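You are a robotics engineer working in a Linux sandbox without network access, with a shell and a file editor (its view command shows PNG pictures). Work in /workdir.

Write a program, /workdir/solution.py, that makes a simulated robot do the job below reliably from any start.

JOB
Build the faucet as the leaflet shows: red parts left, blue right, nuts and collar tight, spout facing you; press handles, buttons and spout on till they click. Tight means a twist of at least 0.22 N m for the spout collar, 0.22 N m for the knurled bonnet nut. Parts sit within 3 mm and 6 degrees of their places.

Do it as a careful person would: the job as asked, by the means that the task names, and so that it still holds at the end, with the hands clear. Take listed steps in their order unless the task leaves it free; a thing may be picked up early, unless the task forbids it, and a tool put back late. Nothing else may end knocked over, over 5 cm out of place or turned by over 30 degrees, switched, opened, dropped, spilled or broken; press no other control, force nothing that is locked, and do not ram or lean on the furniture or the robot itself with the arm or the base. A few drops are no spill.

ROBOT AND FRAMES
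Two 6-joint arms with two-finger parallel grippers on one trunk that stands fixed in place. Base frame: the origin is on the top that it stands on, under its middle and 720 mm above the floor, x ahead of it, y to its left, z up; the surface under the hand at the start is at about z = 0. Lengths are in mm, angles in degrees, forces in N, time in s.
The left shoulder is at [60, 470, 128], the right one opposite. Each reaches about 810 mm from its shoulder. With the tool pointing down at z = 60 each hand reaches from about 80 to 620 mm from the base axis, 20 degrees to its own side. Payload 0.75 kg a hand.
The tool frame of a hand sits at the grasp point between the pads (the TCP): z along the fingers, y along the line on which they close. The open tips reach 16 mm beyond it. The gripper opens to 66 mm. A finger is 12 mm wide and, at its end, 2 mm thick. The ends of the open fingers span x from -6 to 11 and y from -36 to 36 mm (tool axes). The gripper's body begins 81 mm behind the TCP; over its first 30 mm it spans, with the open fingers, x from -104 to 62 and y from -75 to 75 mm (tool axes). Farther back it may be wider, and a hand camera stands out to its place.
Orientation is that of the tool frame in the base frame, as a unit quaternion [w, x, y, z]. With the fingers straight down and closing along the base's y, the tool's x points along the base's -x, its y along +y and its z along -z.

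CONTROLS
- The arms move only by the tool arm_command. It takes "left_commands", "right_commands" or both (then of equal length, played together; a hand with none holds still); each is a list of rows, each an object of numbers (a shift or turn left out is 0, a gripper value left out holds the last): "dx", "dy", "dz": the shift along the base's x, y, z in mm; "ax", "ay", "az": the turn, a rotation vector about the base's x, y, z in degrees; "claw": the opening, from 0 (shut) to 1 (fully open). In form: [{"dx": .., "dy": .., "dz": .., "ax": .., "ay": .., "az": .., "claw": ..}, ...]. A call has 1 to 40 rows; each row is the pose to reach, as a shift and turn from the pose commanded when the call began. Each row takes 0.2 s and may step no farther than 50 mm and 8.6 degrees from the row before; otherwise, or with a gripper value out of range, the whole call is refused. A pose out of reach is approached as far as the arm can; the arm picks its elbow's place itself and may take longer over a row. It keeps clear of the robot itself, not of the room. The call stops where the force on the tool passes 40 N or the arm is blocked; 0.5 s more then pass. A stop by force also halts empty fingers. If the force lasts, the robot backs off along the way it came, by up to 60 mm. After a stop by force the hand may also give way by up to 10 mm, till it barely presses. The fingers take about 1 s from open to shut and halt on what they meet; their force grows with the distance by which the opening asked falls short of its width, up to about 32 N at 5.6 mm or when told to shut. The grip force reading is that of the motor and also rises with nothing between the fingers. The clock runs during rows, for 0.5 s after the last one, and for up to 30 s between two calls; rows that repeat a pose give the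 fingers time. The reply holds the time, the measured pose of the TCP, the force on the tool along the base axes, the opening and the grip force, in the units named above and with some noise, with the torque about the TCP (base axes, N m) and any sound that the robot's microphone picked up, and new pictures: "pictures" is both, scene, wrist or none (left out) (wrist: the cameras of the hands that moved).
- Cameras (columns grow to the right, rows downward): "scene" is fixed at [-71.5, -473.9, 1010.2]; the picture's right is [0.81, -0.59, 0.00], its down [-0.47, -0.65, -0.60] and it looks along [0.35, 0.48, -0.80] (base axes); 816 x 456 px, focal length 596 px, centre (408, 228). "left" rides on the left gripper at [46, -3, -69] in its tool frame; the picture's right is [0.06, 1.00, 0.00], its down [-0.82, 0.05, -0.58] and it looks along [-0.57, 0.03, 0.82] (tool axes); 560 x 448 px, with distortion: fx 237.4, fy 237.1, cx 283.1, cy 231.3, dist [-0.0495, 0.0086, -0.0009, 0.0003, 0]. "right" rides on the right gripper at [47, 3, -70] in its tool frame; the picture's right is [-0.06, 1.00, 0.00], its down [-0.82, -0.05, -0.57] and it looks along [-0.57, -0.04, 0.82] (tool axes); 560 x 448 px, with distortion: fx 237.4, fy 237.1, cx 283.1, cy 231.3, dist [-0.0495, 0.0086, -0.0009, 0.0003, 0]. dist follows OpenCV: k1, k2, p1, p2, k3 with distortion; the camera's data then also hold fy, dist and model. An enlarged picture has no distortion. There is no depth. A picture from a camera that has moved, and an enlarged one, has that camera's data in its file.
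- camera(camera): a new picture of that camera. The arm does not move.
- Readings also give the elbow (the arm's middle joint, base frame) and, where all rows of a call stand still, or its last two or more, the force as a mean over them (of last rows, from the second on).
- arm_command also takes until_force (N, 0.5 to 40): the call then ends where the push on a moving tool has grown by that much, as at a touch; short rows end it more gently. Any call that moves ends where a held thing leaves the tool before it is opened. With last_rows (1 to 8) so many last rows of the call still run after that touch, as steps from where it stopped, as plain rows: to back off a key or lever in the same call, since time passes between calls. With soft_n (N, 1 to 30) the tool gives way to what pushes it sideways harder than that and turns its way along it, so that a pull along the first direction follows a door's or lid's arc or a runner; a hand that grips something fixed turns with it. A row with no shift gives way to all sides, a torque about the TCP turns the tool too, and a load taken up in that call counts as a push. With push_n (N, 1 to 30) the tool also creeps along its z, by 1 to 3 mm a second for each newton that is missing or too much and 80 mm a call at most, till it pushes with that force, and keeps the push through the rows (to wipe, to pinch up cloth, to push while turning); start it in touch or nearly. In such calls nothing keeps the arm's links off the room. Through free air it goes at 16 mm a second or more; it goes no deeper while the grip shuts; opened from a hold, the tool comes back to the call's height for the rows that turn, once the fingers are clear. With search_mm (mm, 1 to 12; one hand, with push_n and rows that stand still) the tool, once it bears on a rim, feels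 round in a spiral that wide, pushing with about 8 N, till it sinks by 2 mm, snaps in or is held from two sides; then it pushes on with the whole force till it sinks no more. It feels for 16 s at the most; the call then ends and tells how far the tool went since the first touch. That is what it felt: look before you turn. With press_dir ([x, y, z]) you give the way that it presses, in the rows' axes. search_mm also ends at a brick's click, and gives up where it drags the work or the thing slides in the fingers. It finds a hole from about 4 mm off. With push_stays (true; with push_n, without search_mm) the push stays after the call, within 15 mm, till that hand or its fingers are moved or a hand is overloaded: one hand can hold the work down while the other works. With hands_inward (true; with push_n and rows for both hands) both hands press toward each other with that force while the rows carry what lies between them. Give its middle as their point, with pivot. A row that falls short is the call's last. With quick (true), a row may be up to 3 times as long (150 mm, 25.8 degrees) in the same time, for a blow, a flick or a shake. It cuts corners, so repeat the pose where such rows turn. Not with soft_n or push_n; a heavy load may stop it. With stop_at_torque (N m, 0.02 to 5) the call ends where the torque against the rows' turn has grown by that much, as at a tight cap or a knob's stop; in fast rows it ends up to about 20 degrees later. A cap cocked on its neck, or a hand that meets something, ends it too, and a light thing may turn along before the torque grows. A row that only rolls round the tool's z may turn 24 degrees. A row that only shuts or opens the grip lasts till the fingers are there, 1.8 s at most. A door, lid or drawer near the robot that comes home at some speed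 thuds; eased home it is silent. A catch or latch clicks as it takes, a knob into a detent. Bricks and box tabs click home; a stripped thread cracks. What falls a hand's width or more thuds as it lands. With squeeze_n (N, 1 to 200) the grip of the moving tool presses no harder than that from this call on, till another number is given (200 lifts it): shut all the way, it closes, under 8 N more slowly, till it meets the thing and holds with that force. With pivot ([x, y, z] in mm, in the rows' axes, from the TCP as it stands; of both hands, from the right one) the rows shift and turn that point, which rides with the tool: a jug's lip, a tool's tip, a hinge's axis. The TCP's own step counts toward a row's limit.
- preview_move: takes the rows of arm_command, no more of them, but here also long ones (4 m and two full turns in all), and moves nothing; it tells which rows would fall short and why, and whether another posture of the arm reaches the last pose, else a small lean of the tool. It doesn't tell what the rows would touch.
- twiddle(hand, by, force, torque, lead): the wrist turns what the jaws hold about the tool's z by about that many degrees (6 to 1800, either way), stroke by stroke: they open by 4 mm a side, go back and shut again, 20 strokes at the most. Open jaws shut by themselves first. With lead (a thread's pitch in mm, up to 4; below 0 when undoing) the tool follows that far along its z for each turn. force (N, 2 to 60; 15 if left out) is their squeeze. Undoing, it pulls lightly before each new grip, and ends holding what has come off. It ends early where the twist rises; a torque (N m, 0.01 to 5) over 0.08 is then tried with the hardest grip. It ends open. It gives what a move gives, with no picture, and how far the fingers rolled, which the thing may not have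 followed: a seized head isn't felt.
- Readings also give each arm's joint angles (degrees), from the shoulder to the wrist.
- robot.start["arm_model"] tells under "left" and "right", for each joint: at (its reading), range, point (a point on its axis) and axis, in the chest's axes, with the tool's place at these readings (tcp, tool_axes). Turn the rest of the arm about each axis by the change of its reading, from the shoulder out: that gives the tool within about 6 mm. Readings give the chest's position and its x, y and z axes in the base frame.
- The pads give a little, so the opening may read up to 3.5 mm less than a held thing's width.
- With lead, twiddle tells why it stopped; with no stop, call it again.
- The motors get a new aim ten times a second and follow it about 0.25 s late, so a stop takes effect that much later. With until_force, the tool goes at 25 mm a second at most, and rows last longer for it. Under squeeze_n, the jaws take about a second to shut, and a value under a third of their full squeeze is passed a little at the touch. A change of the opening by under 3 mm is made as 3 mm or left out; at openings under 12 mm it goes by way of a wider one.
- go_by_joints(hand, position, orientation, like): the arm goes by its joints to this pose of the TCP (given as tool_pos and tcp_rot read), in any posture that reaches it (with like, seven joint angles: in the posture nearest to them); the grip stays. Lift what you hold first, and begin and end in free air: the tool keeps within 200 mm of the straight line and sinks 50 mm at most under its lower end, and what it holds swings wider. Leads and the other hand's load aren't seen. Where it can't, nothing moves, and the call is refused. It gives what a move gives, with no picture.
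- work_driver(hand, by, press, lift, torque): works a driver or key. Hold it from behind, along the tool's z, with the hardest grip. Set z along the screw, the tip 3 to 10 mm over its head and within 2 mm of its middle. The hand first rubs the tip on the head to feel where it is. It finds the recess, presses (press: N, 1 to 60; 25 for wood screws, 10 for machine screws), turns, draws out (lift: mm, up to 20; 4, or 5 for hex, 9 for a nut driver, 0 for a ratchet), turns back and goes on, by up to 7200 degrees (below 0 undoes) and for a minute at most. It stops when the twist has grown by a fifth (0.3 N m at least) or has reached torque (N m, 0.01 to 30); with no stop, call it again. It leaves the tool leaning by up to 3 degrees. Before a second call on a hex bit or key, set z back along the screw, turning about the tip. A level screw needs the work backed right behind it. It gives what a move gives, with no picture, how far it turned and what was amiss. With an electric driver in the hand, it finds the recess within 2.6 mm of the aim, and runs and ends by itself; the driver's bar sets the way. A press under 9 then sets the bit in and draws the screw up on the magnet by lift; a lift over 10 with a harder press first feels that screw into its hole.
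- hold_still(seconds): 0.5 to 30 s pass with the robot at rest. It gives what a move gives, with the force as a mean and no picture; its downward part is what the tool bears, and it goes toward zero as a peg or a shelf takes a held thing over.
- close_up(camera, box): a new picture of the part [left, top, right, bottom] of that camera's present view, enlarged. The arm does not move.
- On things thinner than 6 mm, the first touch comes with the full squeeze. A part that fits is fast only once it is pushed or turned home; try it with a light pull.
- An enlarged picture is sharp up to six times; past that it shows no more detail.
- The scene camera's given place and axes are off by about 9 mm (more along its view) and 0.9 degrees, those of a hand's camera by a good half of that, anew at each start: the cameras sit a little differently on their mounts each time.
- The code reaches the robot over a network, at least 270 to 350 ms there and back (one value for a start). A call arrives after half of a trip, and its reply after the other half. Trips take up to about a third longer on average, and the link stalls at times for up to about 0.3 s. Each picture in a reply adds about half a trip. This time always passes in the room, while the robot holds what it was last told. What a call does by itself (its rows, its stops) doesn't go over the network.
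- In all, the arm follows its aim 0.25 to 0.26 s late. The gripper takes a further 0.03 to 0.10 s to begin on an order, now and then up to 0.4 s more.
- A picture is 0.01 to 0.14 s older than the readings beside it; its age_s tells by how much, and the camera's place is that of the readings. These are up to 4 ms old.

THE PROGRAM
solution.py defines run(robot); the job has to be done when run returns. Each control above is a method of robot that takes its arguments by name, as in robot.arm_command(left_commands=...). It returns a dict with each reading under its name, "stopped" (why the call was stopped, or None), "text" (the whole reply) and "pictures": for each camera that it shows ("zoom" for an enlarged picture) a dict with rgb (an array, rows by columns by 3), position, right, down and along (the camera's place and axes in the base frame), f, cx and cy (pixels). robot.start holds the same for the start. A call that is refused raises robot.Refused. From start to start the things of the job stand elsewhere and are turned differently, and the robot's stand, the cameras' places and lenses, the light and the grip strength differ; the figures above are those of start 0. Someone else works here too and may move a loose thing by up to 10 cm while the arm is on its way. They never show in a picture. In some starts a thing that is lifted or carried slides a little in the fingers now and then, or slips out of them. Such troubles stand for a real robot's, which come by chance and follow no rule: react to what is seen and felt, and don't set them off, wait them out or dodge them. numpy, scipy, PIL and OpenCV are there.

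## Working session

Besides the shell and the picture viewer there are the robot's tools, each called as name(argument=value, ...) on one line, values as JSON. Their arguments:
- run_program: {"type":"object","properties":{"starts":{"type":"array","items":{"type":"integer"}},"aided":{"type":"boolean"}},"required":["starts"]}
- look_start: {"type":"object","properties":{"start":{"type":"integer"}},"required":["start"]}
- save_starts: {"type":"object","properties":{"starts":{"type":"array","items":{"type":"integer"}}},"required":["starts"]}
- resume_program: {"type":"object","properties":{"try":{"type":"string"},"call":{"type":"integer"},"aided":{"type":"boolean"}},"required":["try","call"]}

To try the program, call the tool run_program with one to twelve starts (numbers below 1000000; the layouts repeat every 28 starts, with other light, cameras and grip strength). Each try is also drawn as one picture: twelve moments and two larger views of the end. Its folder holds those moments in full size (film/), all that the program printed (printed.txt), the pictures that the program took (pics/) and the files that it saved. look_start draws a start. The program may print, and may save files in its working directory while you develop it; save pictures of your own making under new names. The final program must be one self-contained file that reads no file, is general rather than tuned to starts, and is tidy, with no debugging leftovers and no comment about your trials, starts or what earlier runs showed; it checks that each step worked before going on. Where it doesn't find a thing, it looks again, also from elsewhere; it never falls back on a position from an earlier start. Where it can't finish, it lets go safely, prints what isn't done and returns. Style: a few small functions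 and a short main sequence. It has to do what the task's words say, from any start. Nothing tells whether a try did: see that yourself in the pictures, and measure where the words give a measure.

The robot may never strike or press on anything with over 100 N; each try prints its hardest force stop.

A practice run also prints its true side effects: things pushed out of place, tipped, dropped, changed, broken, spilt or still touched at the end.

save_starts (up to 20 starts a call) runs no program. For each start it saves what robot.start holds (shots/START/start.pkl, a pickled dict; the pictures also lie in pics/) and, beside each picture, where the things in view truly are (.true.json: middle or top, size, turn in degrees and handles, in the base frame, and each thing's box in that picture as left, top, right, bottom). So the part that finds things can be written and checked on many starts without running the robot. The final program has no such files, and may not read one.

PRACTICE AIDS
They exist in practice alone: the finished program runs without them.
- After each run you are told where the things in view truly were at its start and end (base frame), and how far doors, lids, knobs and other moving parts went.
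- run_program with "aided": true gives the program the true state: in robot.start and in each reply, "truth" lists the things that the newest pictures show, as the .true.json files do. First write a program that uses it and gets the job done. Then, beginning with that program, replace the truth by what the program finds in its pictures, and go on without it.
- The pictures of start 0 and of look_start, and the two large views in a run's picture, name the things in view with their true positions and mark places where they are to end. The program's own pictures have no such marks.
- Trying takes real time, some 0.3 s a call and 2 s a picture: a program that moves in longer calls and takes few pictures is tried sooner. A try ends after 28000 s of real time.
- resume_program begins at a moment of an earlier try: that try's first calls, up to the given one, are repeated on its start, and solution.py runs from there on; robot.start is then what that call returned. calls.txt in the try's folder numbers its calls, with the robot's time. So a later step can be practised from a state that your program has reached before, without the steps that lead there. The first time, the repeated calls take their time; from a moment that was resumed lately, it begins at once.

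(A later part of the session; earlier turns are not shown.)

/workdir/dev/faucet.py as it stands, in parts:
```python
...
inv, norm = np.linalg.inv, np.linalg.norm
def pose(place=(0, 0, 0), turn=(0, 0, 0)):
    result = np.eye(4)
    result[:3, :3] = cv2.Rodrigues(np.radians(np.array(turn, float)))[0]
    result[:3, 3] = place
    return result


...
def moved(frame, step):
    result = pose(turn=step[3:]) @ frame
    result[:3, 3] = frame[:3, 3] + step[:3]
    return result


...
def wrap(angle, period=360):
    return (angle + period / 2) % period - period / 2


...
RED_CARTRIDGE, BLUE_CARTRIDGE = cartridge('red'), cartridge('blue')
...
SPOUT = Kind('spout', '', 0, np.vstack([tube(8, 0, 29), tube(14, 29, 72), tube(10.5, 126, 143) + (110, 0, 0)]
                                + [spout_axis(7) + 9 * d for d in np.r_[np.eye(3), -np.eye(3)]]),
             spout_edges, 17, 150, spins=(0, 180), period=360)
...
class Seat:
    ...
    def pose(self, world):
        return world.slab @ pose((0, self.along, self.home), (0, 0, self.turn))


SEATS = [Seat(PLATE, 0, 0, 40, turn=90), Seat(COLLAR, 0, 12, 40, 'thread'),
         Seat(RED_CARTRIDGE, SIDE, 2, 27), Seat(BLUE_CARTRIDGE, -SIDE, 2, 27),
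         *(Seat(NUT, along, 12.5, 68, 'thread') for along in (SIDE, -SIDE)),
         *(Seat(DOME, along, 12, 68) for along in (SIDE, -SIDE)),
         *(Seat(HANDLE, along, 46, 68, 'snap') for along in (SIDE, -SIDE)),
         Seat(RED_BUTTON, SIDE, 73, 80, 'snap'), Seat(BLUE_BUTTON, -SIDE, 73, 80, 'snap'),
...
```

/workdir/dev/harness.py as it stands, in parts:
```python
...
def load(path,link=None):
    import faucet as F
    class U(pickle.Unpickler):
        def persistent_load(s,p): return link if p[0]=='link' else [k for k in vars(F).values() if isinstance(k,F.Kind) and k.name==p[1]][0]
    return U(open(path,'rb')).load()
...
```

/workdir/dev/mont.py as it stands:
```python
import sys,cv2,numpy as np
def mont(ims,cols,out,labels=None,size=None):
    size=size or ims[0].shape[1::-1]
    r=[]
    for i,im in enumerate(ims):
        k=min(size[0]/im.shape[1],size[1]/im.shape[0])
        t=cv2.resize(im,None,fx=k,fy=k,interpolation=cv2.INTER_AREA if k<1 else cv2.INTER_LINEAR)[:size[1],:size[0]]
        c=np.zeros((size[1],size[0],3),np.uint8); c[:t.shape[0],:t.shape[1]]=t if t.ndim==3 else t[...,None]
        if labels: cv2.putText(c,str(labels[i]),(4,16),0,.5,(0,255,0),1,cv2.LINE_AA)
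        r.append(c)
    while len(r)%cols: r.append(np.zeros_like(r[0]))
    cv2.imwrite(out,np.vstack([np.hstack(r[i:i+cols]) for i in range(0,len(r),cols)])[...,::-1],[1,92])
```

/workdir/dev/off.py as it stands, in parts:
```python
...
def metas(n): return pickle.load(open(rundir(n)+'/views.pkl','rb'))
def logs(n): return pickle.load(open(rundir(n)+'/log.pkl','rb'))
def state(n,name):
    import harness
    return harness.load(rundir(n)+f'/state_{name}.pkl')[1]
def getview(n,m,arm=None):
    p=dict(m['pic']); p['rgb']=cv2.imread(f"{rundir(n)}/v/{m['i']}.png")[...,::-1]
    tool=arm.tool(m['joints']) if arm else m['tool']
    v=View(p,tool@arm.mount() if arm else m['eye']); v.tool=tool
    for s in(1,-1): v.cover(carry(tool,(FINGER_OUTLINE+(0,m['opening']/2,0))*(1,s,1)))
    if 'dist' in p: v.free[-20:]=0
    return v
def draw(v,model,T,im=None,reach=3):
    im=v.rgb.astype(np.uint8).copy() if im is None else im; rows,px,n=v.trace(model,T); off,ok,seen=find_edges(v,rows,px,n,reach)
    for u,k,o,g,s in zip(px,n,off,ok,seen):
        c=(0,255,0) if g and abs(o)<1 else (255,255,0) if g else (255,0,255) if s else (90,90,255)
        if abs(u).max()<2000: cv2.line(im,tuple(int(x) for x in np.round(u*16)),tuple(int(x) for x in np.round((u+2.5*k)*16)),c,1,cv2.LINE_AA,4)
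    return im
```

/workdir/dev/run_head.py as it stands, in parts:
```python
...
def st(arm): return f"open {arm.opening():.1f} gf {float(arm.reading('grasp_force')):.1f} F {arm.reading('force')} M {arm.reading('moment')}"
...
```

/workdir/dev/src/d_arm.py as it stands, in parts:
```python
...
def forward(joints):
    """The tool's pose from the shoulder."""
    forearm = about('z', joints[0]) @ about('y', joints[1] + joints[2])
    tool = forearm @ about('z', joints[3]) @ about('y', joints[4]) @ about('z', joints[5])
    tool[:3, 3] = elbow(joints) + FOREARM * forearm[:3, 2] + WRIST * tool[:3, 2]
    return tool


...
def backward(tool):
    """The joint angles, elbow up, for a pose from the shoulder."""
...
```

```bash
cd /workdir; cat > /tmp/a.py <<'EOF'
from off import *
run,a,b,word,side=sys.argv[1],int(sys.argv[2]),int(sys.argv[3]),sys.argv[4],sys.argv[5]
for n,name,kw,r in logs(run):
    if a<=n<=b and side+'_tool_pos' in r:
        tr=[(t['centre'],t['yaw'],t['tilt']) for t in r.get('truth') or [] if word in t['name'] and t['centre'][2]>55]
        print(n,'j6',r[side+'_joint angles'][-1],'pos',r[side+'_tool_pos'],'w',r[side+'_grip_width'],r[side+'_grasp_force'],'M',r[side+'_moment'],tr,r.get('heard') or '',bool(r['stopped']))
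EOF
dev/py /tmp/a.py 31:9 430 483 nut right | cut -c1-220; dev/py /tmp/a.py 31:8 343 366 nut left | cut -c1-200
```

```text
430 j6 -130.2 pos [285.4, -35.6, 81.7] w 61.4 0.1 M [-0.21, 0.16, -0.02] [([285.0, -40.0, 77.0], -41.0, 0), ([285.0, 160.0, 73.0], -142.0, 0)]  False
431 j6 -130.1 pos [285.6, -36.3, 81.5] w 36.5 16.0 M [-0.2, 0.12, 0.04] [([285.0, -40.0, 77.0], -41.0, 0), ([285.0, 160.0, 73.0], -142.0, 0)]  False
432 j6 128.4 pos [282.4, -33.3, 85.8] w 36.4 16.0 M [-0.22, -0.01, 0.08] [([285.0, -40.0, 76.0], 67.0, 0), ([285.0, 160.0, 73.0], -142.0, 0)]  False
433 j6 128.9 pos [283.4, -34.1, 85.7] w 61.4 0.0 M [0.05, -0.11, 0.04] [([285.0, -40.0, 76.0], 67.0, 0), ([285.0, 160.0, 73.0], -142.0, 0)]  False
434 j6 -128.9 pos [284.6, -35.5, 84.9] w 61.4 0.0 M [-0.32, 0.07, -0.01] [([285.0, -40.0, 76.0], 67.0, 0), ([285.0, 160.0, 73.0], -142.0, 0)]  False
435 j6 -129.8 pos [284.0, -37.2, 85.6] w 61.4 0.0 M [-0.2, 0.17, -0.02] [([285.0, -40.0, 76.0], 67.0, 0), ([285.0, 160.0, 73.0], -142.0, 0)]  False
436 j6 -130.2 pos [282.2, -36.8, 85.5] w 37.1 16.1 M [-0.15, 0.14, -0.02] [([285.0, -40.0, 76.0], 68.0, 0), ([285.0, 160.0, 73.0], -142.0, 0)]  False
437 j6 127.9 pos [283.0, -35.4, 85.5] w 36.5 13.2 M [-0.12, 0.04, 0.07] [([285.0, -40.0, 75.0], 160.0, 0), ([285.0, 160.0, 73.0], -142.0, 0)]  False
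438 j6 128.7 pos [282.3, -36.4, 85.5] w 61.5 0.0 M [0.27, -0.18, 0.03] [([285.0, -40.0, 75.0], 160.0, 0), ([285.0, 160.0, 73.0], -142.0, 0)]  False
439 j6 -128.7 pos [282.4, -37.7, 86.2] w 61.5 0.1 M [-0.05, -0.02, 0.0] [([285.0, -40.0, 75.0], 160.0, 0), ([285.0, 160.0, 73.0], -142.0, 0)]  False
440 j6 -130.0 pos [285.4, -38.2, 87.1] w 61.5 0.2 M [-0.19, 0.2, -0.05] [([285.0, -40.0, 75.0], 160.0, 0), ([285.0, 160.0, 73.0], -142.0, 0)]  False
441 j6 -130.2 pos [283.3, -36.7, 87.4] w 37.6 13.1 M [-0.25, 0.1, -0.01] [([285.0, -40.0, 75.0], 163.0, 0), ([285.0, 160.0, 73.0], -142.0, 0)]  False
442 j6 127.8 pos [283.2, -35.8, 92.5] w 36.4 12.9 M [-0.18, 0.03, 0.06] [([285.0, -40.0, 74.0], -82.0, 0), ([285.0, 160.0, 73.0], -142.0, 0)]  False
443 j6 127.8 pos [283.0, -35.6, 92.6] w 61.4 0.0 M [0.19, -0.17, 0.0] [([285.0, -40.0, 74.0], -82.0, 0), ([285.0, 160.0, 73.0], -142.0, 0)]  False
444 j6 -128.6 pos [286.4, -37.1, 92.4] w 61.4 0.1 M [-0.12, -0.02, -0.02] [([285.0, -40.0, 74.0], -82.0, 0), ([285.0, 160.0, 73.0], -142.0, 0)]  False
445 j6 -130.0 pos [283.1, -38.0, 81.9] w 61.4 0.1 M [-0.18, 0.17, -0.03] [([285.0, -40.0, 74.0], -82.0, 0), ([285.0, 160.0, 73.0], -142.0, 0)]  False
446 j6 -130.0 pos [281.7, -37.2, 81.7] w 37.2 16.2 M [0.14, -0.03, -0.02] [([285.0, -40.0, 74.0], -82.0, 0), ([285.0, 160.0, 73.0], -142.0, 0)]  False
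447 j6 128.8 pos [283.5, -36.8, 84.1] w 37.3 17.0 M [-0.1, 0.02, 0.04] [([285.0, -40.0, 73.0], 22.0, 0), ([285.0, 160.0, 73.0], -142.0, 0)]  False
448 j6 129.3 pos [283.4, -37.0, 84.0] w 61.4 0.1 M [0.08, -0.11, 0.04] [([285.0, -40.0, 73.0], 22.0, 0), ([285.0, 160.0, 73.0], -142.0, 0)]  False
449 j6 -128.9 pos [282.7, -36.9, 85.1] w 61.4 0.1 M [-0.11, -0.01, -0.02] [([285.0, -40.0, 73.0], 22.0, 0), ([285.0, 160.0, 73.0], -142.0, 0)]  False
450 j6 -129.9 pos [281.5, -36.9, 81.7] w 61.4 0.1 M [-0.29, 0.07, 0.01] [([285.0, -40.0, 73.0], 22.0, 0), ([285.0, 160.0, 73.0], -142.0, 0)]  False
451 j6 -130.2 pos [281.4, -37.1, 80.5] w 36.7 12.8 M [-0.22, 0.14, -0.02] [([285.0, -40.0, 73.0], 23.0, 0), ([285.0, 160.0, 73.0], -142.0, 0)]  False
452 j6 -39.9 pos [283.1, -36.0, 83.4] w 36.1 15.1 M [-0.37, 0.09, -0.12] [([285.0, -40.0, 73.0], -62.0, 0), ([285.0, 160.0, 73.0], -142.0, 0)]  True
453 j6 -40.3 pos [283.1, -36.0, 83.4] w 35.8 32.0 M [0.29, -0.36, -0.08] [([285.0, -40.0, 73.0], -62.0, 0), ([285.0, 160.0, 73.0], -142.0, 0)]  False
454 j6 -37.7 pos [283.1, -36.0, 83.3] w 35.8 31.7 M [-0.4, 0.36, 0.18] [([285.0, -40.0, 73.0], -64.0, 0), ([285.0, 160.0, 73.0], -142.0, 0)]  False
455 j6 -33.8 pos [283.1, -36.0, 83.3] w 35.8 31.5 M [-0.35, 0.33, 0.18] [([285.0, -40.0, 73.0], -68.0, 0), ([285.0, 160.0, 73.0], -142.0, 0)]  False
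456 j6 -29.7 pos [283.1, -36.0, 83.3] w 35.8 32.3 M [-0.31, 0.38, 0.14] [([285.0, -40.0, 73.0], -72.0, 0), ([285.0, 160.0, 73.0], -142.0, 0)]  False
457 j6 -25.8 pos [283.2, -36.0, 83.3] w 35.8 31.5 M [0.23, -0.11, 0.25] [([285.0, -40.0, 73.0], -76.0, 0), ([285.0, 160.0, 73.0], -142.0, 0)]  False
458 j6 -21.5 pos [283.2, -36.0, 83.3] w 35.8 31.8 M [-0.03, 0.44, 0.23] [([285.0, -40.0, 73.0], -80.0, 0), ([285.0, 160.0, 73.0], -142.0, 0)]  False
459 j6 -18.2 pos [283.2, -36.0, 83.3] w 35.8 31.7 M [0.28, -0.07, 0.3] [([285.0, -40.0, 73.0], -83.0, 0), ([285.0, 160.0, 73.0], -142.0, 0)]  False
460 j6 -13.8 pos [283.2, -36.0, 83.4] w 35.9 32.1 M [0.26, -0.08, 0.22] [([285.0, -40.0, 73.0], -87.0, 0), ([285.0, 160.0, 73.0], -142.0, 0)]  False
461 j6 -13.6 pos [282.6, -36.3, 83.4] w 60.8 0.1 M [0.21, -0.15, 0.02] [([285.0, -40.0, 73.0], -87.0, 0), ([285.0, 160.0, 73.0], -142.0, 0)]  False
462 j6 -129.9 pos [282.0, -35.8, 85.4] w 60.8 0.1 M [0.27, -0.04, -0.05] [([285.0, -40.0, 73.0], -87.0, 0), ([285.0, 160.0, 73.0], -142.0, 0)]  False
463 j6 -130.5 pos [283.9, -36.8, 78.9] w 60.8 0.1 M [-0.23, 0.16, -0.04] [([285.0, -40.0, 73.0], -87.0, 0), ([285.0, 160.0, 73.0], -142.0, 0)]  False
464 j6 -130.4 pos [284.3, -36.4, 78.6] w 36.7 12.4 M [-0.13, 0.01, 0.06] [([285.0, -40.0, 73.0], -87.0, 0), ([285.0, 160.0, 73.0], -142.0, 0)]  False
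465 j6 -126.5 pos [287.7, -35.9, 79.0] w 36.4 11.9 M [-0.27, -0.03, -0.16] [([285.0, -40.0, 73.0], -88.0, 0), ([285.0, 160.0, 73.0], -142.0, 0)]  True
466 j6 -127.2 pos [287.7, -35.7, 79.0] w 35.9 31.9 M [0.11, -0.24, -0.12] [([285.0, -40.0, 73.0], -87.0, 0), ([285.0, 160.0, 73.0], -142.0, 0)]  False
467 j6 -124.9 pos [288.2, -35.9, 79.0] w 35.8 31.3 M [0.38, -0.28, 0.21] [([285.0, -40.0, 73.0], -88.0, 0), ([285.0, 160.0, 73.0], -142.0, 0)]  False
468 j6 -120.5 pos [289.6, -36.6, 79.1] w 35.1 29.7 M [0.4, -0.18, 0.11] [([285.0, -40.0, 73.0], -88.0, 0), ([285.0, 160.0, 73.0], -142.0, 0)]  False
469 j6 -116.9 pos [290.7, -37.1, 78.8] w 34.7 27.5 M [0.53, -0.18, 0.16] [([285.0, -40.0, 73.0], -89.0, 0), ([285.0, 160.0, 73.0], -142.0, 0)]  False
470 j6 -113.4 pos [291.2, -37.7, 79.1] w 34.5 27.5 M [0.61, -0.19, 0.2] [([285.0, -40.0, 73.0], -90.0, 0), ([285.0, 160.0, 73.0], -142.0, 0)]  False
471 j6 -109.4 pos [292.1, -38.3, 78.9] w 34.5 27.3 M [0.29, -0.02, 0.26] [([285.0, -40.0, 73.0], -92.0, 0), ([285.0, 160.0, 73.0], -142.0, 0)]  False
472 j6 -104.9 pos [292.7, -39.2, 79.0] w 34.1 33.1 M [0.55, -0.14, 0.27] [([285.0, -40.0, 73.0], -94.0, 0), ([285.0, 160.0, 73.0], -142.0, 0)]  False
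473 j6 -101.0 pos [293.5, -39.9, 78.9] w 33.5 31.1 M [-0.09, -0.01, 0.25] [([285.0, -40.0, 73.0], -95.0, 0), ([285.0, 160.0, 73.0], -142.0, 0)]  False
474 j6 -101.6 pos [293.4, -39.7, 78.9] w 61.4 0.0 M [0.2, -0.18, -0.02] [([285.0, -40.0, 73.0], -95.0, 0), ([285.0, 160.0, 73.0], -142.0, 0)]  False
475 j6 -128.0 pos [285.2, -36.4, 79.0] w 61.4 0.1 M [-0.09, -0.02, 0.03] [([285.0, -40.0, 73.0], -95.0, 0), ([285.0, 160.0, 73.0], -142.0, 0)]  False
476 j6 -129.8 pos [278.9, -38.0, 80.1] w 61.4 0.0 M [0.23, -0.19, 0.04] [([285.0, -40.0, 73.0], -95.0, 0), ([285.0, 160.0, 73.0], -142.0, 0)]  False
477 j6 -130.0 pos [278.2, -37.5, 81.1] w 36.1 16.1 M [-0.15, 0.2, -0.06] [([285.0, -40.0, 73.0], -95.0, 0), ([285.0, 160.0, 73.0], -142.0, 0)]  False
478 j6 -126.8 pos [276.9, -37.5, 81.4] w 36.3 15.3 M [-0.11, -0.03, -0.18] [([285.0, -40.0, 73.0], -95.0, 0), ([285.0, 160.0, 73.0], -142.0, 0)]  True
479 j6 -127.4 pos [276.9, -37.5, 81.4] w 35.9 32.2 M [-0.12, 0.02, -0.09] [([285.0, -40.0, 73.0], -95.0, 0), ([285.0, 160.0, 73.0], -142.0, 0)]  False
480 j6 -126.2 pos [276.9, -37.4, 81.4] w 35.9 31.5 M [-0.21, 0.23, 0.31] [([285.0, -40.0, 73.0], -96.0, 0), ([285.0, 160.0, 73.0], -142.0, 0)]  False
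481 j6 -122.0 pos [276.6, -37.0, 81.4] w 36.0 32.4 M [-0.14, 0.3, 0.39] [([285.0, -40.0, 73.0], -98.0, 0), ([285.0, 160.0, 73.0], -142.0, 0)]  False
482 j6 -118.4 pos [276.2, -36.9, 81.3] w 36.1 32.2 M [-0.19, 0.11, 0.42] [([285.0, -40.0, 73.0], -101.0, 0), ([285.0, 160.0, 73.0], -142.0, 0)]  False
483 j6 -115.7 pos [276.5, -37.7, 81.5] w 61.1 0.1 M [0.26, -0.03, 0.0] [([285.0, -40.0, 73.0], -101.0, 0), ([285.0, 160.0, 73.0], -142.0, 0)]  False
343 j6 130.2 pos [287.1, 63.5, 82.9] w 37.3 13.0 M [0.33, 0.13, -0.03] [([285.0, 60.0, 73.0], -44.0, 0)]  False
344 j6 36.0 pos [287.2, 64.5, 82.8] w 36.7 14.1 M [-0.21, -0.04, -0.17] [([285.0, 60.0, 73.0], -135.0, 0)]  True
345 j6 36.8 pos [287.2, 64.5, 82.8] w 36.5 28.5 M [0.04, -0.34, -0.14] [([285.0, 60.0, 73.0], -134.0, 0)]  False
346 j6 34.1 pos [287.1, 64.5, 82.6] w 36.2 27.5 M [-0.23, -0.2, 0.1] [([285.0, 60.0, 73.0], -135.0, 0)]  False
347 j6 30.4 pos [287.3, 64.5, 82.4] w 36.2 27.2 M [0.44, 0.01, 0.18] [([285.0, 60.0, 73.0], -138.0, 0)]  False
348 j6 26.4 pos [287.4, 64.4, 82.4] w 36.2 27.2 M [0.07, -0.39, 0.21] [([285.0, 60.0, 73.0], -142.0, 0)]  False
349 j6 22.5 pos [287.5, 64.4, 82.4] w 35.9 27.1 M [0.11, -0.38, 0.25] [([285.0, 60.0, 73.0], -145.0, 0)]  False
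350 j6 18.2 pos [287.5, 64.4, 82.0] w 35.9 26.6 M [0.21, -0.45, 0.25] [([285.0, 60.0, 73.0], -148.0, 0)]  False
351 j6 14.4 pos [287.6, 64.4, 82.0] w 35.9 26.9 M [0.18, -0.37, 0.28] [([285.0, 60.0, 73.0], -152.0, 0)]  False
352 j6 10.8 pos [287.6, 64.4, 81.9] w 35.9 26.8 M [0.06, -0.45, 0.28] [([285.0, 60.0, 73.0], -155.0, 0)]  False
353 j6 9.0 pos [288.5, 65.9, 82.1] w 61.0 0.1 M [-0.04, -0.12, -0.02] [([285.0, 60.0, 73.0], -155.0, 0)]  False
354 j6 131.5 pos [286.7, 65.9, 83.8] w 61.0 0.1 M [-0.23, -0.04, -0.01] [([285.0, 60.0, 73.0], -155.0, 0)]  False
355 j6 130.1 pos [287.9, 62.1, 77.1] w 61.0 0.0 M [0.2, 0.06, 0.03] [([285.0, 60.0, 73.0], -155.0, 0)]  False
356 j6 129.9 pos [287.0, 62.3, 77.0] w 36.2 12.9 M [0.36, 0.1, 0.02] [([285.0, 60.0, 73.0], -155.0, 0)]  False
357 j6 127.6 pos [287.2, 62.6, 77.2] w 36.2 13.4 M [-0.23, -0.08, -0.21] [([285.0, 60.0, 73.0], -155.0, 0)]  True
358 j6 128.1 pos [287.2, 62.6, 77.2] w 35.9 28.3 M [-0.28, -0.43, -0.13] [([285.0, 60.0, 73.0], -155.0, 0)]  False
359 j6 126.4 pos [287.2, 62.6, 77.2] w 35.9 28.4 M [-0.24, -0.45, 0.29] [([285.0, 60.0, 73.0], -156.0, 0)]  False
360 j6 122.5 pos [287.1, 62.6, 77.1] w 35.9 28.2 M [-0.16, -0.38, 0.31] [([285.0, 60.0, 73.0], -160.0, 0)]  False
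361 j6 118.7 pos [287.0, 62.5, 77.1] w 35.9 27.8 M [-0.21, -0.29, 0.33] [([285.0, 60.0, 73.0], -163.0, 0)]  False
362 j6 115.0 pos [286.8, 62.4, 77.1] w 35.9 28.1 M [-0.29, -0.49, 0.38] [([285.0, 60.0, 73.0], -166.0, 0)]  False
363 j6 111.0 pos [286.5, 62.2, 77.1] w 36.2 28.6 M [-0.35, -0.4, 0.39] [([285.0, 60.0, 73.0], -169.0, 0)]  False
364 j6 106.9 pos [286.0, 62.1, 76.9] w 36.2 28.5 M [-0.49, -0.29, 0.43] [([285.0, 60.0, 73.0], -171.0, 0)]  False
365 j6 104.3 pos [284.9, 63.0, 77.8] w 61.3 0.0 M [0.2, 0.15, 0.0] [([285.0, 60.0, 73.0], -171.0, 0)]  False
366 j6 104.2 pos [286.2, 62.0, 81.9] w 61.3 0.0 M [-0.17, -0.16, 0.01] [([285.0, 60.0, 73.0], -171.0, 0)]  False
```

```bash
cd /workdir; cat > /tmp/a.py <<'EOF'
from off import *
# integrate the commands from the start; compare commanded and measured joints
def jj(r,side,sh):
    sign=1 if side=='left' else -1
    a=np.delete(np.array(r[side+'_joint angles']),2); a[[0,3,5]]*=-sign
    t=forward(a); t[:3,3]=np.array(r[side+'_tool_pos'])-sh
    return a+wrap(backward(t)-a)
for run in ('31:5','31:7','31:8','31:9'):
  L=logs(run); s=int(run.split(':')[1]); st=pickle.load(open(f'/workdir/shots/{s}/start.pkl','rb'))
  for side in('left','right'):
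    sh=np.add(st['arm_model'][side]['point'][1],st['chest position'])
    q0=jj(st,side,sh); seq=[]
    for n,name,kw,r in L:
        if name!='arm_command' or side+'_commands' not in kw: continue
        if r['stopped'] or 'push_n' in kw: break
        row=kw[side+'_commands'][-1]; seq.append((np.array([row[k] for k in('dx','dy','dz','ax','ay','az')]),jj(r,side,sh)))
    Q=np.array([q for _,q in seq]); way=np.zeros(6); W=[]; p=q0
    for q in Q:
        way=np.where(abs(q-p)>0.3,np.sign(q-p),way); W.append(way); p=q
    W=np.array(W)
    def res(x,show=False):
        T=forward(q0+x); D=[]
        for step,q in seq: T=moved(T,step); D.append(wrap(backward(T)-q))
        D=np.array(D); out=[]
        for j in range(6):
            reach=np.array([norm(forward(q)[:2,3]) for q in Q]); 
            f=[reach/500 if j==1 else np.sin(np.radians(Q[:,1]+Q[:,2])) if j==2 else np.sin(np.radians(Q[:,1]+Q[:,2]+Q[:,4])) if j==4 else 0*reach, W[:,j]]
            A=np.array(f+([np.ones(len(Q))] if j in(1,2,4) else [])).T; c=np.linalg.lstsq(A,D[:,j],rcond=None)[0]; e=D[:,j]-A@c; out.append(e)
            if show and j in(1,2,4): print('   j',j+1,'coef',c,'mean %.2f rms %.2f'%(D[:,j].mean(),e.std()))
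        return np.concatenate(out)
    x=least_squares(res,np.zeros(6),loss='soft_l1').x; print(run,side,len(seq),'start offset',x); res(x,True)
EOF
dev/py /tmp/a.py
```

```text
31:5 left 72 start offset [-0.   -0.37 -0.41  0.04  0.07  0.08]
   j 2 coef [-0.9   0.47 -0.05] mean -0.54 rms 0.22
   j 3 coef [ 0.23  0.32 -0.65] mean -0.36 rms 0.25
   j 5 coef [-0.15  0.14  0.06] mean 0.04 rms 0.20
31:5 right 104 start offset [-0.05 -0.43  0.11  0.05 -0.39 -0.04]
   j 2 coef [-1.05  0.42 -0.11] mean -0.85 rms 0.29
   j 3 coef [-1.59  0.34  1.75] mean 0.28 rms 0.30
   j 5 coef [-0.32  0.18 -0.45] mean -0.49 rms 0.19
31:7 left 59 start offset [-0.02 -0.46 -0.34  0.02 -0.13 -0.07]
   j 2 coef [-1.87  0.51  0.66] mean -0.60 rms 0.40
   j 3 coef [-0.6   0.32  0.16] mean -0.30 rms 0.25
   j 5 coef [-0.33  0.21 -0.19] mean -0.27 rms 0.22
31:7 right 50 start offset [-0.26 -0.2  -0.57 -0.03  0.08 -0.38]
   j 2 coef [-0.91  0.33 -0.11] mean -0.79 rms 0.45
   j 3 coef [-0.48  0.24  0.14] mean -0.24 rms 0.38
   j 5 coef [0.06 0.07 0.02] mean -0.00 rms 0.23
31:8 left 61 start offset [ 0.1  -0.45 -0.59 -0.01  0.01  0.09]
   j 2 coef [-1.23  0.54  0.31] mean -0.61 rms 0.54
   j 3 coef [-0.39  0.38 -0.16] mean -0.43 rms 0.46
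   j 5 coef [-0.38  0.18 -0.12] mean -0.16 rms 0.32
31:8 right 82 start offset [ 0.01 -0.87 -0.02 -0.03 -0.31 -0.02]
   j 2 coef [-1.33  0.34  0.02] mean -1.00 rms 0.47
   j 3 coef [-7.94  0.09  7.44] mean -0.19 rms 0.39
   j 5 coef [-0.71  0.06 -0.21] mean -0.18 rms 0.27
31:9 left 45 start offset [-0.04 -0.45 -0.43  0.09 -0.03  0.08]
   j 2 coef [-1.08  0.53  0.01] mean -0.66 rms 0.26
   j 3 coef [-0.54  0.28  0.13] mean -0.28 rms 0.24
   j 5 coef [ 0.08  0.2  -0.14] mean -0.15 rms 0.20
31:9 right 50 start offset [-0.04 -0.3  -0.43 -0.    0.09  0.03]
   j 2 coef [-1.62  0.64  0.48] mean -0.90 rms 0.39
   j 3 coef [-1.81  0.35  1.3 ] mean -0.33 rms 0.26
   j 5 coef [-0.31  0.15  0.01] mean -0.06 rms 0.22
```

```bash
cd /workdir; grep -E "IDENT.*blue|SCAN" runs/031_start5/dbg.txt | head -30 | cut -c1-200; awk '/SNAP 11/,0' runs/031_start8/dbg.txt | grep -vE "IDENT|SCAN" | cut -c1-220;  awk '/SNAP 11/,0' runs/031_start9/dbg.txt | grep measure | cut -c1-200
```

```text
[27 93s] SCAN right [ 202.69 -226.81  289.59] [ 60.53 -13.66  93.31  -0.7  101.05   1.73] sees 69 wall -615 missing ['deck plate', 'red cartridge', 'blue cartridge', 'red button', 'blue button', 'nut'
[58 217s]   IDENT v 27 blue [ 420.07 -224.53] -> ('blue button', array([ 430.86, -223.84,   -2.55])) idge:0.32 tton:0.55 1.8s
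[63 217s] SCAN right [ 275.95 -288.26  288.37] [ 40.73  -0.65  81.63  -2.09 118.72   1.73] sees 103 wall -615 missing ['block', 'deck plate', 'blue cartridge', 'nut', 'collar', 'dome']
[71 233s] SCAN left [227.44 407.88 291.02] [-19.64 -21.04 101.12  -2.62 118.82   0.25] sees 85 wall -615 missing ['block', 'blue cartridge', 'nut']
[74 245s]   IDENT v 40 blue [346.94  54.33] -> ('blue button', array([347.38,  53.52,  -0.6 ])) idge:0.16 tton:0.90 1.5s
[75 245s] SCAN left [273.84 289.17 288.72] [-39.28  -1.46  82.05  -2.79 119.11   0.72] sees 73 wall -615 missing ['block', 'blue cartridge']
[79 255s] SCAN right [ 227.99 -408.14  289.11] [ 21.13 -31.96 107.47  -2.3  104.69 -67.77] sees 65 wall -615 missing ['blue cartridge']
[81 260s] SCAN left [226.29 531.28 289.24] [ 20.85 -21.35 101.77  -2.58 118.69   0.56] sees 75 wall -615 missing ['blue cartridge']
[84 265s]   IDENT v 46 blue [346.98  52.71] -> ('blue button', array([347.83,  53.88,   0.12])) idge:0.21 tton:0.85 1.8s
[84 265s] SCAN right [ 250.35 -139.73  284.82] [ 60.99   6.62  70.88  -2.8  103.21   1.3 ] sees 49 wall -615 missing ['blue cartridge']
[87 280s] SCAN right [ 226.33 -408.02  290.04] [ 21.92 -45.17 116.21  -2.81  89.46 143.32] sees 109 wall -615 missing ['blue cartridge']
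[91 296s] SCAN right [ 411.42 -174.52  288.74] [  40.68    7.19   71.78   -2.09   80.33 -138.71] sees 70 wall -615 missing ['blue cartridge']
[96 310s]   IDENT v 50 blue [344.15  54.51] -> ('blue button', array([351.48,  48.9 ,  -4.75])) idge:0.16 tton:0.67 2.0s
[96 310s] SCAN left [ 94.94 293.03 291.85] [-78.06 -20.37 100.49  -2.38 119.18   1.85] sees 50 wall -615 missing ['blue cartridge']
[99 317s]   IDENT v 52 blue [347.12  54.97] -> ('blue button', array([346.61,  53.51,  -0.08])) idge:0.22 tton:0.76 1.6s
[99 317s] SCAN left [417.29 340.95 283.61] [-18.8   -8.02  89.97  -3.1   78.86 141.3 ] sees 42 wall -615 missing ['blue cartridge']
[101 322s] SCAN left [320.35 375.7  294.1 ] [-19.   -28.16 106.17  -2.8   80.79 141.  ] sees 60 wall -615 missing ['blue cartridge']
[104 333s] SCAN right [ 109.52 -195.12  288.86] [ 81.01 -13.49  92.94  -3.1  100.64  71.72] sees 65 wall -615 missing ['blue cartridge']
[107 340s] SCAN left [349.41 221.06 284.16] [-40.51  -7.81  89.7   -1.33  78.61 -70.61] sees 31 wall -615 missing ['blue cartridge']
[111 352s]   IDENT v 57 blue [346.99  53.35] -> ('blue button', array([346.86,  54.09,  -0.41])) idge:0.33 tton:0.81 1.7s
[111 352s] SCAN left [291.33  72.22 289.23] [-58.5    7.78  70.01  -3.6   82.41 141.8 ] sees 45 wall -615 missing ['blue cartridge']
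[115 368s] SCAN right [ 227.3  -410.97  293.13] [ 21.22 -31.69 106.52  -3.1  105.97 142.22] sees 86 wall -615 missing ['blue cartridge']
[117 371s] SCAN left [239.36 469.42 291.42] [  0.47 -21.06 101.01  -2.61 118.75   0.47] sees 82 wall -615 missing ['blue cartridge']
[214 582s] SCAN left [110.9  192.09 295.13] [-78.11 -13.48  91.28  -3.4  101.71 -68.41] sees 48 wall -615 missing ['blue cartridge', 'collar']
[217 588s] SCAN left [200.06 229.76 289.15] [-58.31  -1.56  82.19  -3.5  119.48   1.09] sees 59 wall -615 missing ['blue cartridge', 'collar']
[221 606s] SCAN right [ 324.32 -374.    288.96] [  19.    -24.37  103.9     0.2    83.57 -140.5 ] sees 98 wall -615 missing ['blue cartridge', 'collar']
[225 617s] SCAN left [322.29 563.55 284.63] [ 20.54  -1.7   83.27  -2.89 118.74   0.34] sees 76 wall -615 missing ['blue cartridge', 'collar']
[227 621s] SCAN right [ 239.11 -468.92  292.03] [  1.28 -20.27 100.68  -2.31 118.99   1.87] sees 115 wall -615 missing ['blue cartridge', 'collar']
[230 626s] SCAN left [350.07 227.   286.68] [-39.22  -9.29  91.08  -2.39  77.31   0.58] sees 17 wall -615 missing ['blue cartridge', 'collar']
[232 630s] SCAN left [352.74 223.8  288.99] [-39.23   5.81  70.49  -2.6  103.19   0.88] sees 39 wall -615 missing ['blue cartridge', 'collar']
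[710 1564s] SNAP 11
[710 1564s] PLAN spout [ 357.63 -312.38   10.  ] right False cost 11.8 lean 0 [ 357.63 -312.38   10.  ] 0.6s
[712 1569s]     measure v 129 spout [6.  6.  0.5 0.3 0.3 3. ] share 0.26 44 moved [ 2.27 -0.71  0.01 -1.05 -0.19 -0.25]
[712 1569s] PRINT Trying again: the spout is not where it was seen.
[717 1578s] PLAN spout [ 356.29 -312.31   10.  ] right False cost 11.8 lean 0 [ 356.29 -312.31   10.  ] 0.5s
[719 1584s]     measure v 135 spout [6.  6.  0.5 0.3 0.3 3. ] share 0.17 28 moved [ 0.33  0.57  0.05 -0.03 -0.04 -0.48]
[719 1584s] PRINT Trying again: the spout is not where it was seen.
[722 1589s] PLAN spout [ 358.74 -313.27   10.  ] right False cost 11.8 lean 0 [ 358.74 -313.27   10.  ] 0.5s
[725 1600s]     measure v 140 spout [6.  6.  0.5 0.3 0.3 3. ] share 0.48 131 moved [-1.09  1.93 -0.25 -0.1   0.33 -0.39]
[731 1611s]    settle 6 [-0.79 -0.84  2.55 -0.2  -0.1   0.38]
[732 1611s]     measure v 141 spout [2.  2.  0.5 0.3 0.3 1. ] share 0.47 128 moved [-0.58 -0.51  0.09 -0.11  0.06  0.4 ]
[733 1615s]       slide [ -0.02   3.14 -77.85] miss [-0.12 -2.61 -1.83 -0.25  0.31 -0.05] F [ 0.6 -0.1  4.1] {}
[734 1617s]       slide [ 0.08  2.77 -3.17] miss [ 0.26 -1.21 -2.49  0.   -0.01 -0.02] F [2.  1.2 3.2] {}
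[735 1618s]   TOOK spout open 17.3 gf 29.0 F [ 0.1 -0.7  2.9] M [-0.07 -0.05  0.01] [ 25.  -5. 107.   5.  75. 114.]
[738 1627s]       slide [ 0.35 -0.28  7.99] miss [-1.83 -0.05  1.51  0.1  -0.18  0.07] F [ 2.1 -0.6 -6. ] {}
[739 1630s]       slide [ 5.24 -2.66 75.81] miss [ 1.73  0.95 -1.35 -0.08  0.29 -0.16] F [-7.8 -2.5 -5.4] {}
[740 1632s]       slide [-0.85 -1.66 21.32] miss [-0.2   0.99 -0.4  -0.1   0.28 -0.26] F [-0.9 -0.1 -4.5] {}
[740 1632s] PLAN spout [ 357.07 -311.86    9.83] right True cost 4.5 lean 30 [285.83 -42.97  61.  ] 0.1s
[742 1636s]     measure v 142 spout [6.  6.  0.5 0.3 0.3 3. ] share 0.73 105 moved [-1.28  0.23  0.25 -0.29  0.04 -2.37]
[745 1642s]    settle 3 [-0.15  0.1   0.58  0.05 -0.07  0.04]
[746 1642s]     measure v 143 spout [2.  2.  0.5 0.3 0.3 1. ] share 0.67 94 moved [ 0.27  0.19 -0.7  -0.34 -0.29 -1.63]
[747 1645s]       slide [ 15.94 -10.3  -36.23] miss [-0.51 -0.14 -1.24 -0.31  0.15  0.26] F [-1.3 -2.4  1.3] {}
[748 1647s]       slide [ 2.5  -1.33 -3.11] miss [-0.45  0.24  0.13  0.11 -0.07 -0.1 ] F [0.4 1.3 3.7] {}
[749 1648s]   TOOK spout open 17.3 gf 29.0 F [1.4 1.  3.4] M [-0.06  0.14 -0.12] [ 45.  -5. 120. -30.  63.  93.]
[750 1651s]       slide [ 0.  0. 45.] miss [0.7  1.77 0.87 0.26 0.2  0.21] F [ 1.6  0.8 -7.1] {}
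[751 1651s]     measure v 144 spout [1.5 0.7 1.5 0.2 1.5 0.1] share 0.66 66 moved [-0.66  0.16 -0.33  0.63  0.27 -0.14]
[751 1651s]    load spout change [ 0.73 -0.21 -0.02 -0.27  0.58  0.3 ] vs nominal [ 0.96  0.09 -0.56 -0.32  0.7   0.13] open 17.3 gf 28.7 F [ 1.6  0.8 -7.1] M [ 0.05 -0.15  0.09]
[754 1661s]     measure v 145 spout [1.5 0.7 1.5 0.2 1.5 0.1] share 0.74 73 moved [ 0.3  -0.62  0.49 -0.21 -0.13  0.  ]
[754 1661s]    load spout change [ 0.33  0.05 -0.78  0.01  0.25 -0.01] vs nominal [ 1.29  0.14 -1.33 -0.31  0.95  0.13] open 17.3 gf 29.0 F [ 9.2 11.7  1.5] M [-0.17 -0.08  0.07]
[757 1666s]    settle 3 [-0.05  0.46 -2.24  0.05  0.23  0.2 ]
[757 1666s]   LOWER from [-0.54  0.57 30.76  0.05  0.23  0.2 ] [ 50.  14.  79.  33.  75. -73.]
[758 1668s]       slide [ 0.05 -0.46 -6.  ] miss [ 0.67  0.12 -0.26  0.03  0.2  -0.03] F [2.3 1.3 1.9] {}
[759 1670s]       slide [-0.67 -0.12 -6.  ] miss [ 0.6  -0.54 -0.73 -0.12  0.18 -0.31] F [4.3 3.5 1. ] {}
[760 1671s]       slide [-0.6   0.54 -6.  ] miss [-0.02 -0.37 -1.45 -0.03  0.04 -0.26] F [1.7 1.4 2.2] {}
[761 1672s]       slide [ 0.02  0.37 -6.  ] miss [-0.18 -0.19  1.12  0.11 -0.05 -0.22] F [ 0.6 -1.3  1.6] {}
[762 1674s]       slide [ 0.18  0.19 -3.44] miss [-0.14 -0.34 -0.12 -0.02 -0.11  0.29] F [-5.  -5.  -1.5] {}
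[762 1674s]   LOWER to [ 0.09 -0.37  1.88 -0.02 -0.11  0.29] 
[763 1676s]    press 12 {} 2s went [-1.05  3.22 -0.9   1.44  0.46 -0.27] open 17.3 gf 29.0 F [ 1.9  0.5 11.1] M [-0.19  0.    0.08] {}
[764 1679s]    press 20 {} 2s went [ 0.29 -0.93 -1.23  0.76 -0.17 -0.33] open 17.3 gf 28.5 F [ 0.9 -3.6 21.8] M [-0.45  0.21  0.23] {'heard': 'snap'}
[765 1680s]    press 1 {} 1s went [ 1.47 -1.83  0.13 -1.3   0.02  0.13] open 17.3 gf 29.2 F [-4.6 -6.8  3.4] M [ 0.25 -0.04 -0.1 ] {}
[767 1683s]       slide [ 2.03 -3.68  6.81] miss [ 1.03  0.32  4.87 -0.06 -0.59  0.17] F [ 1.2  1.7 -4.8] {}
[768 1685s]       slide [  9.62 -19.64  30.87] miss [-0.59 -0.19 -0.84 -0.14 -0.17  0.11] F [ 1.   1.7 -4.2] {}
[769 1687s]       slide [ 5.67 -9.01 17.86] miss [ 2.18  0.6   1.62  0.26 -0.13 -0.26] F [-0.1  0.8 -3.6] {}
[770 1687s]     measure v 146 spout [2 2 3 4 4 5] share 0.66 121 moved [ 0.87 -0.16  0.9   0.87  0.6   9.  ]
[771 1687s]   INSPECT spout [285.83 -42.97  61.  ] truth ([232.0, -42.0, 173.0], -88.0, 0, [64.0, 281.0])
[771 1687s] SNAP 12
[773 1695s] real 1019.1148023605347
[720 1596s]     measure v 134 spout [6.  6.  0.5 0.3 0.3 3. ] share 0.30 49 moved [ 0.11  0.28  0.06 -0.1   0.18  0.2 ]
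[725 1610s]     measure v 139 spout [6.  6.  0.5 0.3 0.3 3. ] share 0.15 25 moved [ 0.44 -0.53 -0.04 -0.01 -0.04 -0.51]
[730 1624s]     measure v 144 spout [6.  6.  0.5 0.3 0.3 3. ] share 0.30 49 moved [ 2.15  1.73 -0.05 -0.15  0.21 -5.42]
[741 1658s]     measure v 151 spout [6.  6.  0.5 0.3 0.3 3. ] share 0.19 31 moved [ 7.82  2.05 -0.04  0.05 -0.66 -3.56]
[746 1672s]     measure v 156 spout [6.  6.  0.5 0.3 0.3 3. ] share 0.23 37 moved [ 0.28 -0.68 -0.03 -0.   -0.02 -0.68]
```

```bash
cd /workdir; cat > /tmp/a.py <<'EOF'
from off import *
ims=[];tags=[]
for run,sel in (('31:5',[27]),('31:8',[129,135,140,142,146]),('31:9',[134,139,144])):
    M=metas(run); w=state(run,'surveyed')
    for i in sel:
        v=getview(run,M[i]); 
        if run=='31:5':
            im=v.rgb.astype(np.uint8).copy(); print(M[i]['tries'][0][1][:3,3],len(M[i]['tries']))
            im=draw(v,BLUE_CARTRIDGE.edges,dict(M[i]['tries'])['blue cartridge'])
        else:
            sp=[t for t in w.things if t.kind is SPOUT][0]; T=sp.pose if i not in(142,146) else SEATS[-1].pose(w)
            im=draw(v,SPOUT.edges,T)
        ims.append(im); tags.append(f'{run} {i}')
mont(ims,3,'/workdir/out/s.jpg',tags,(520,416))
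EOF
dev/py /tmp/a.py
```

```text
[ 420.07 -224.53    0.  ] 2
```

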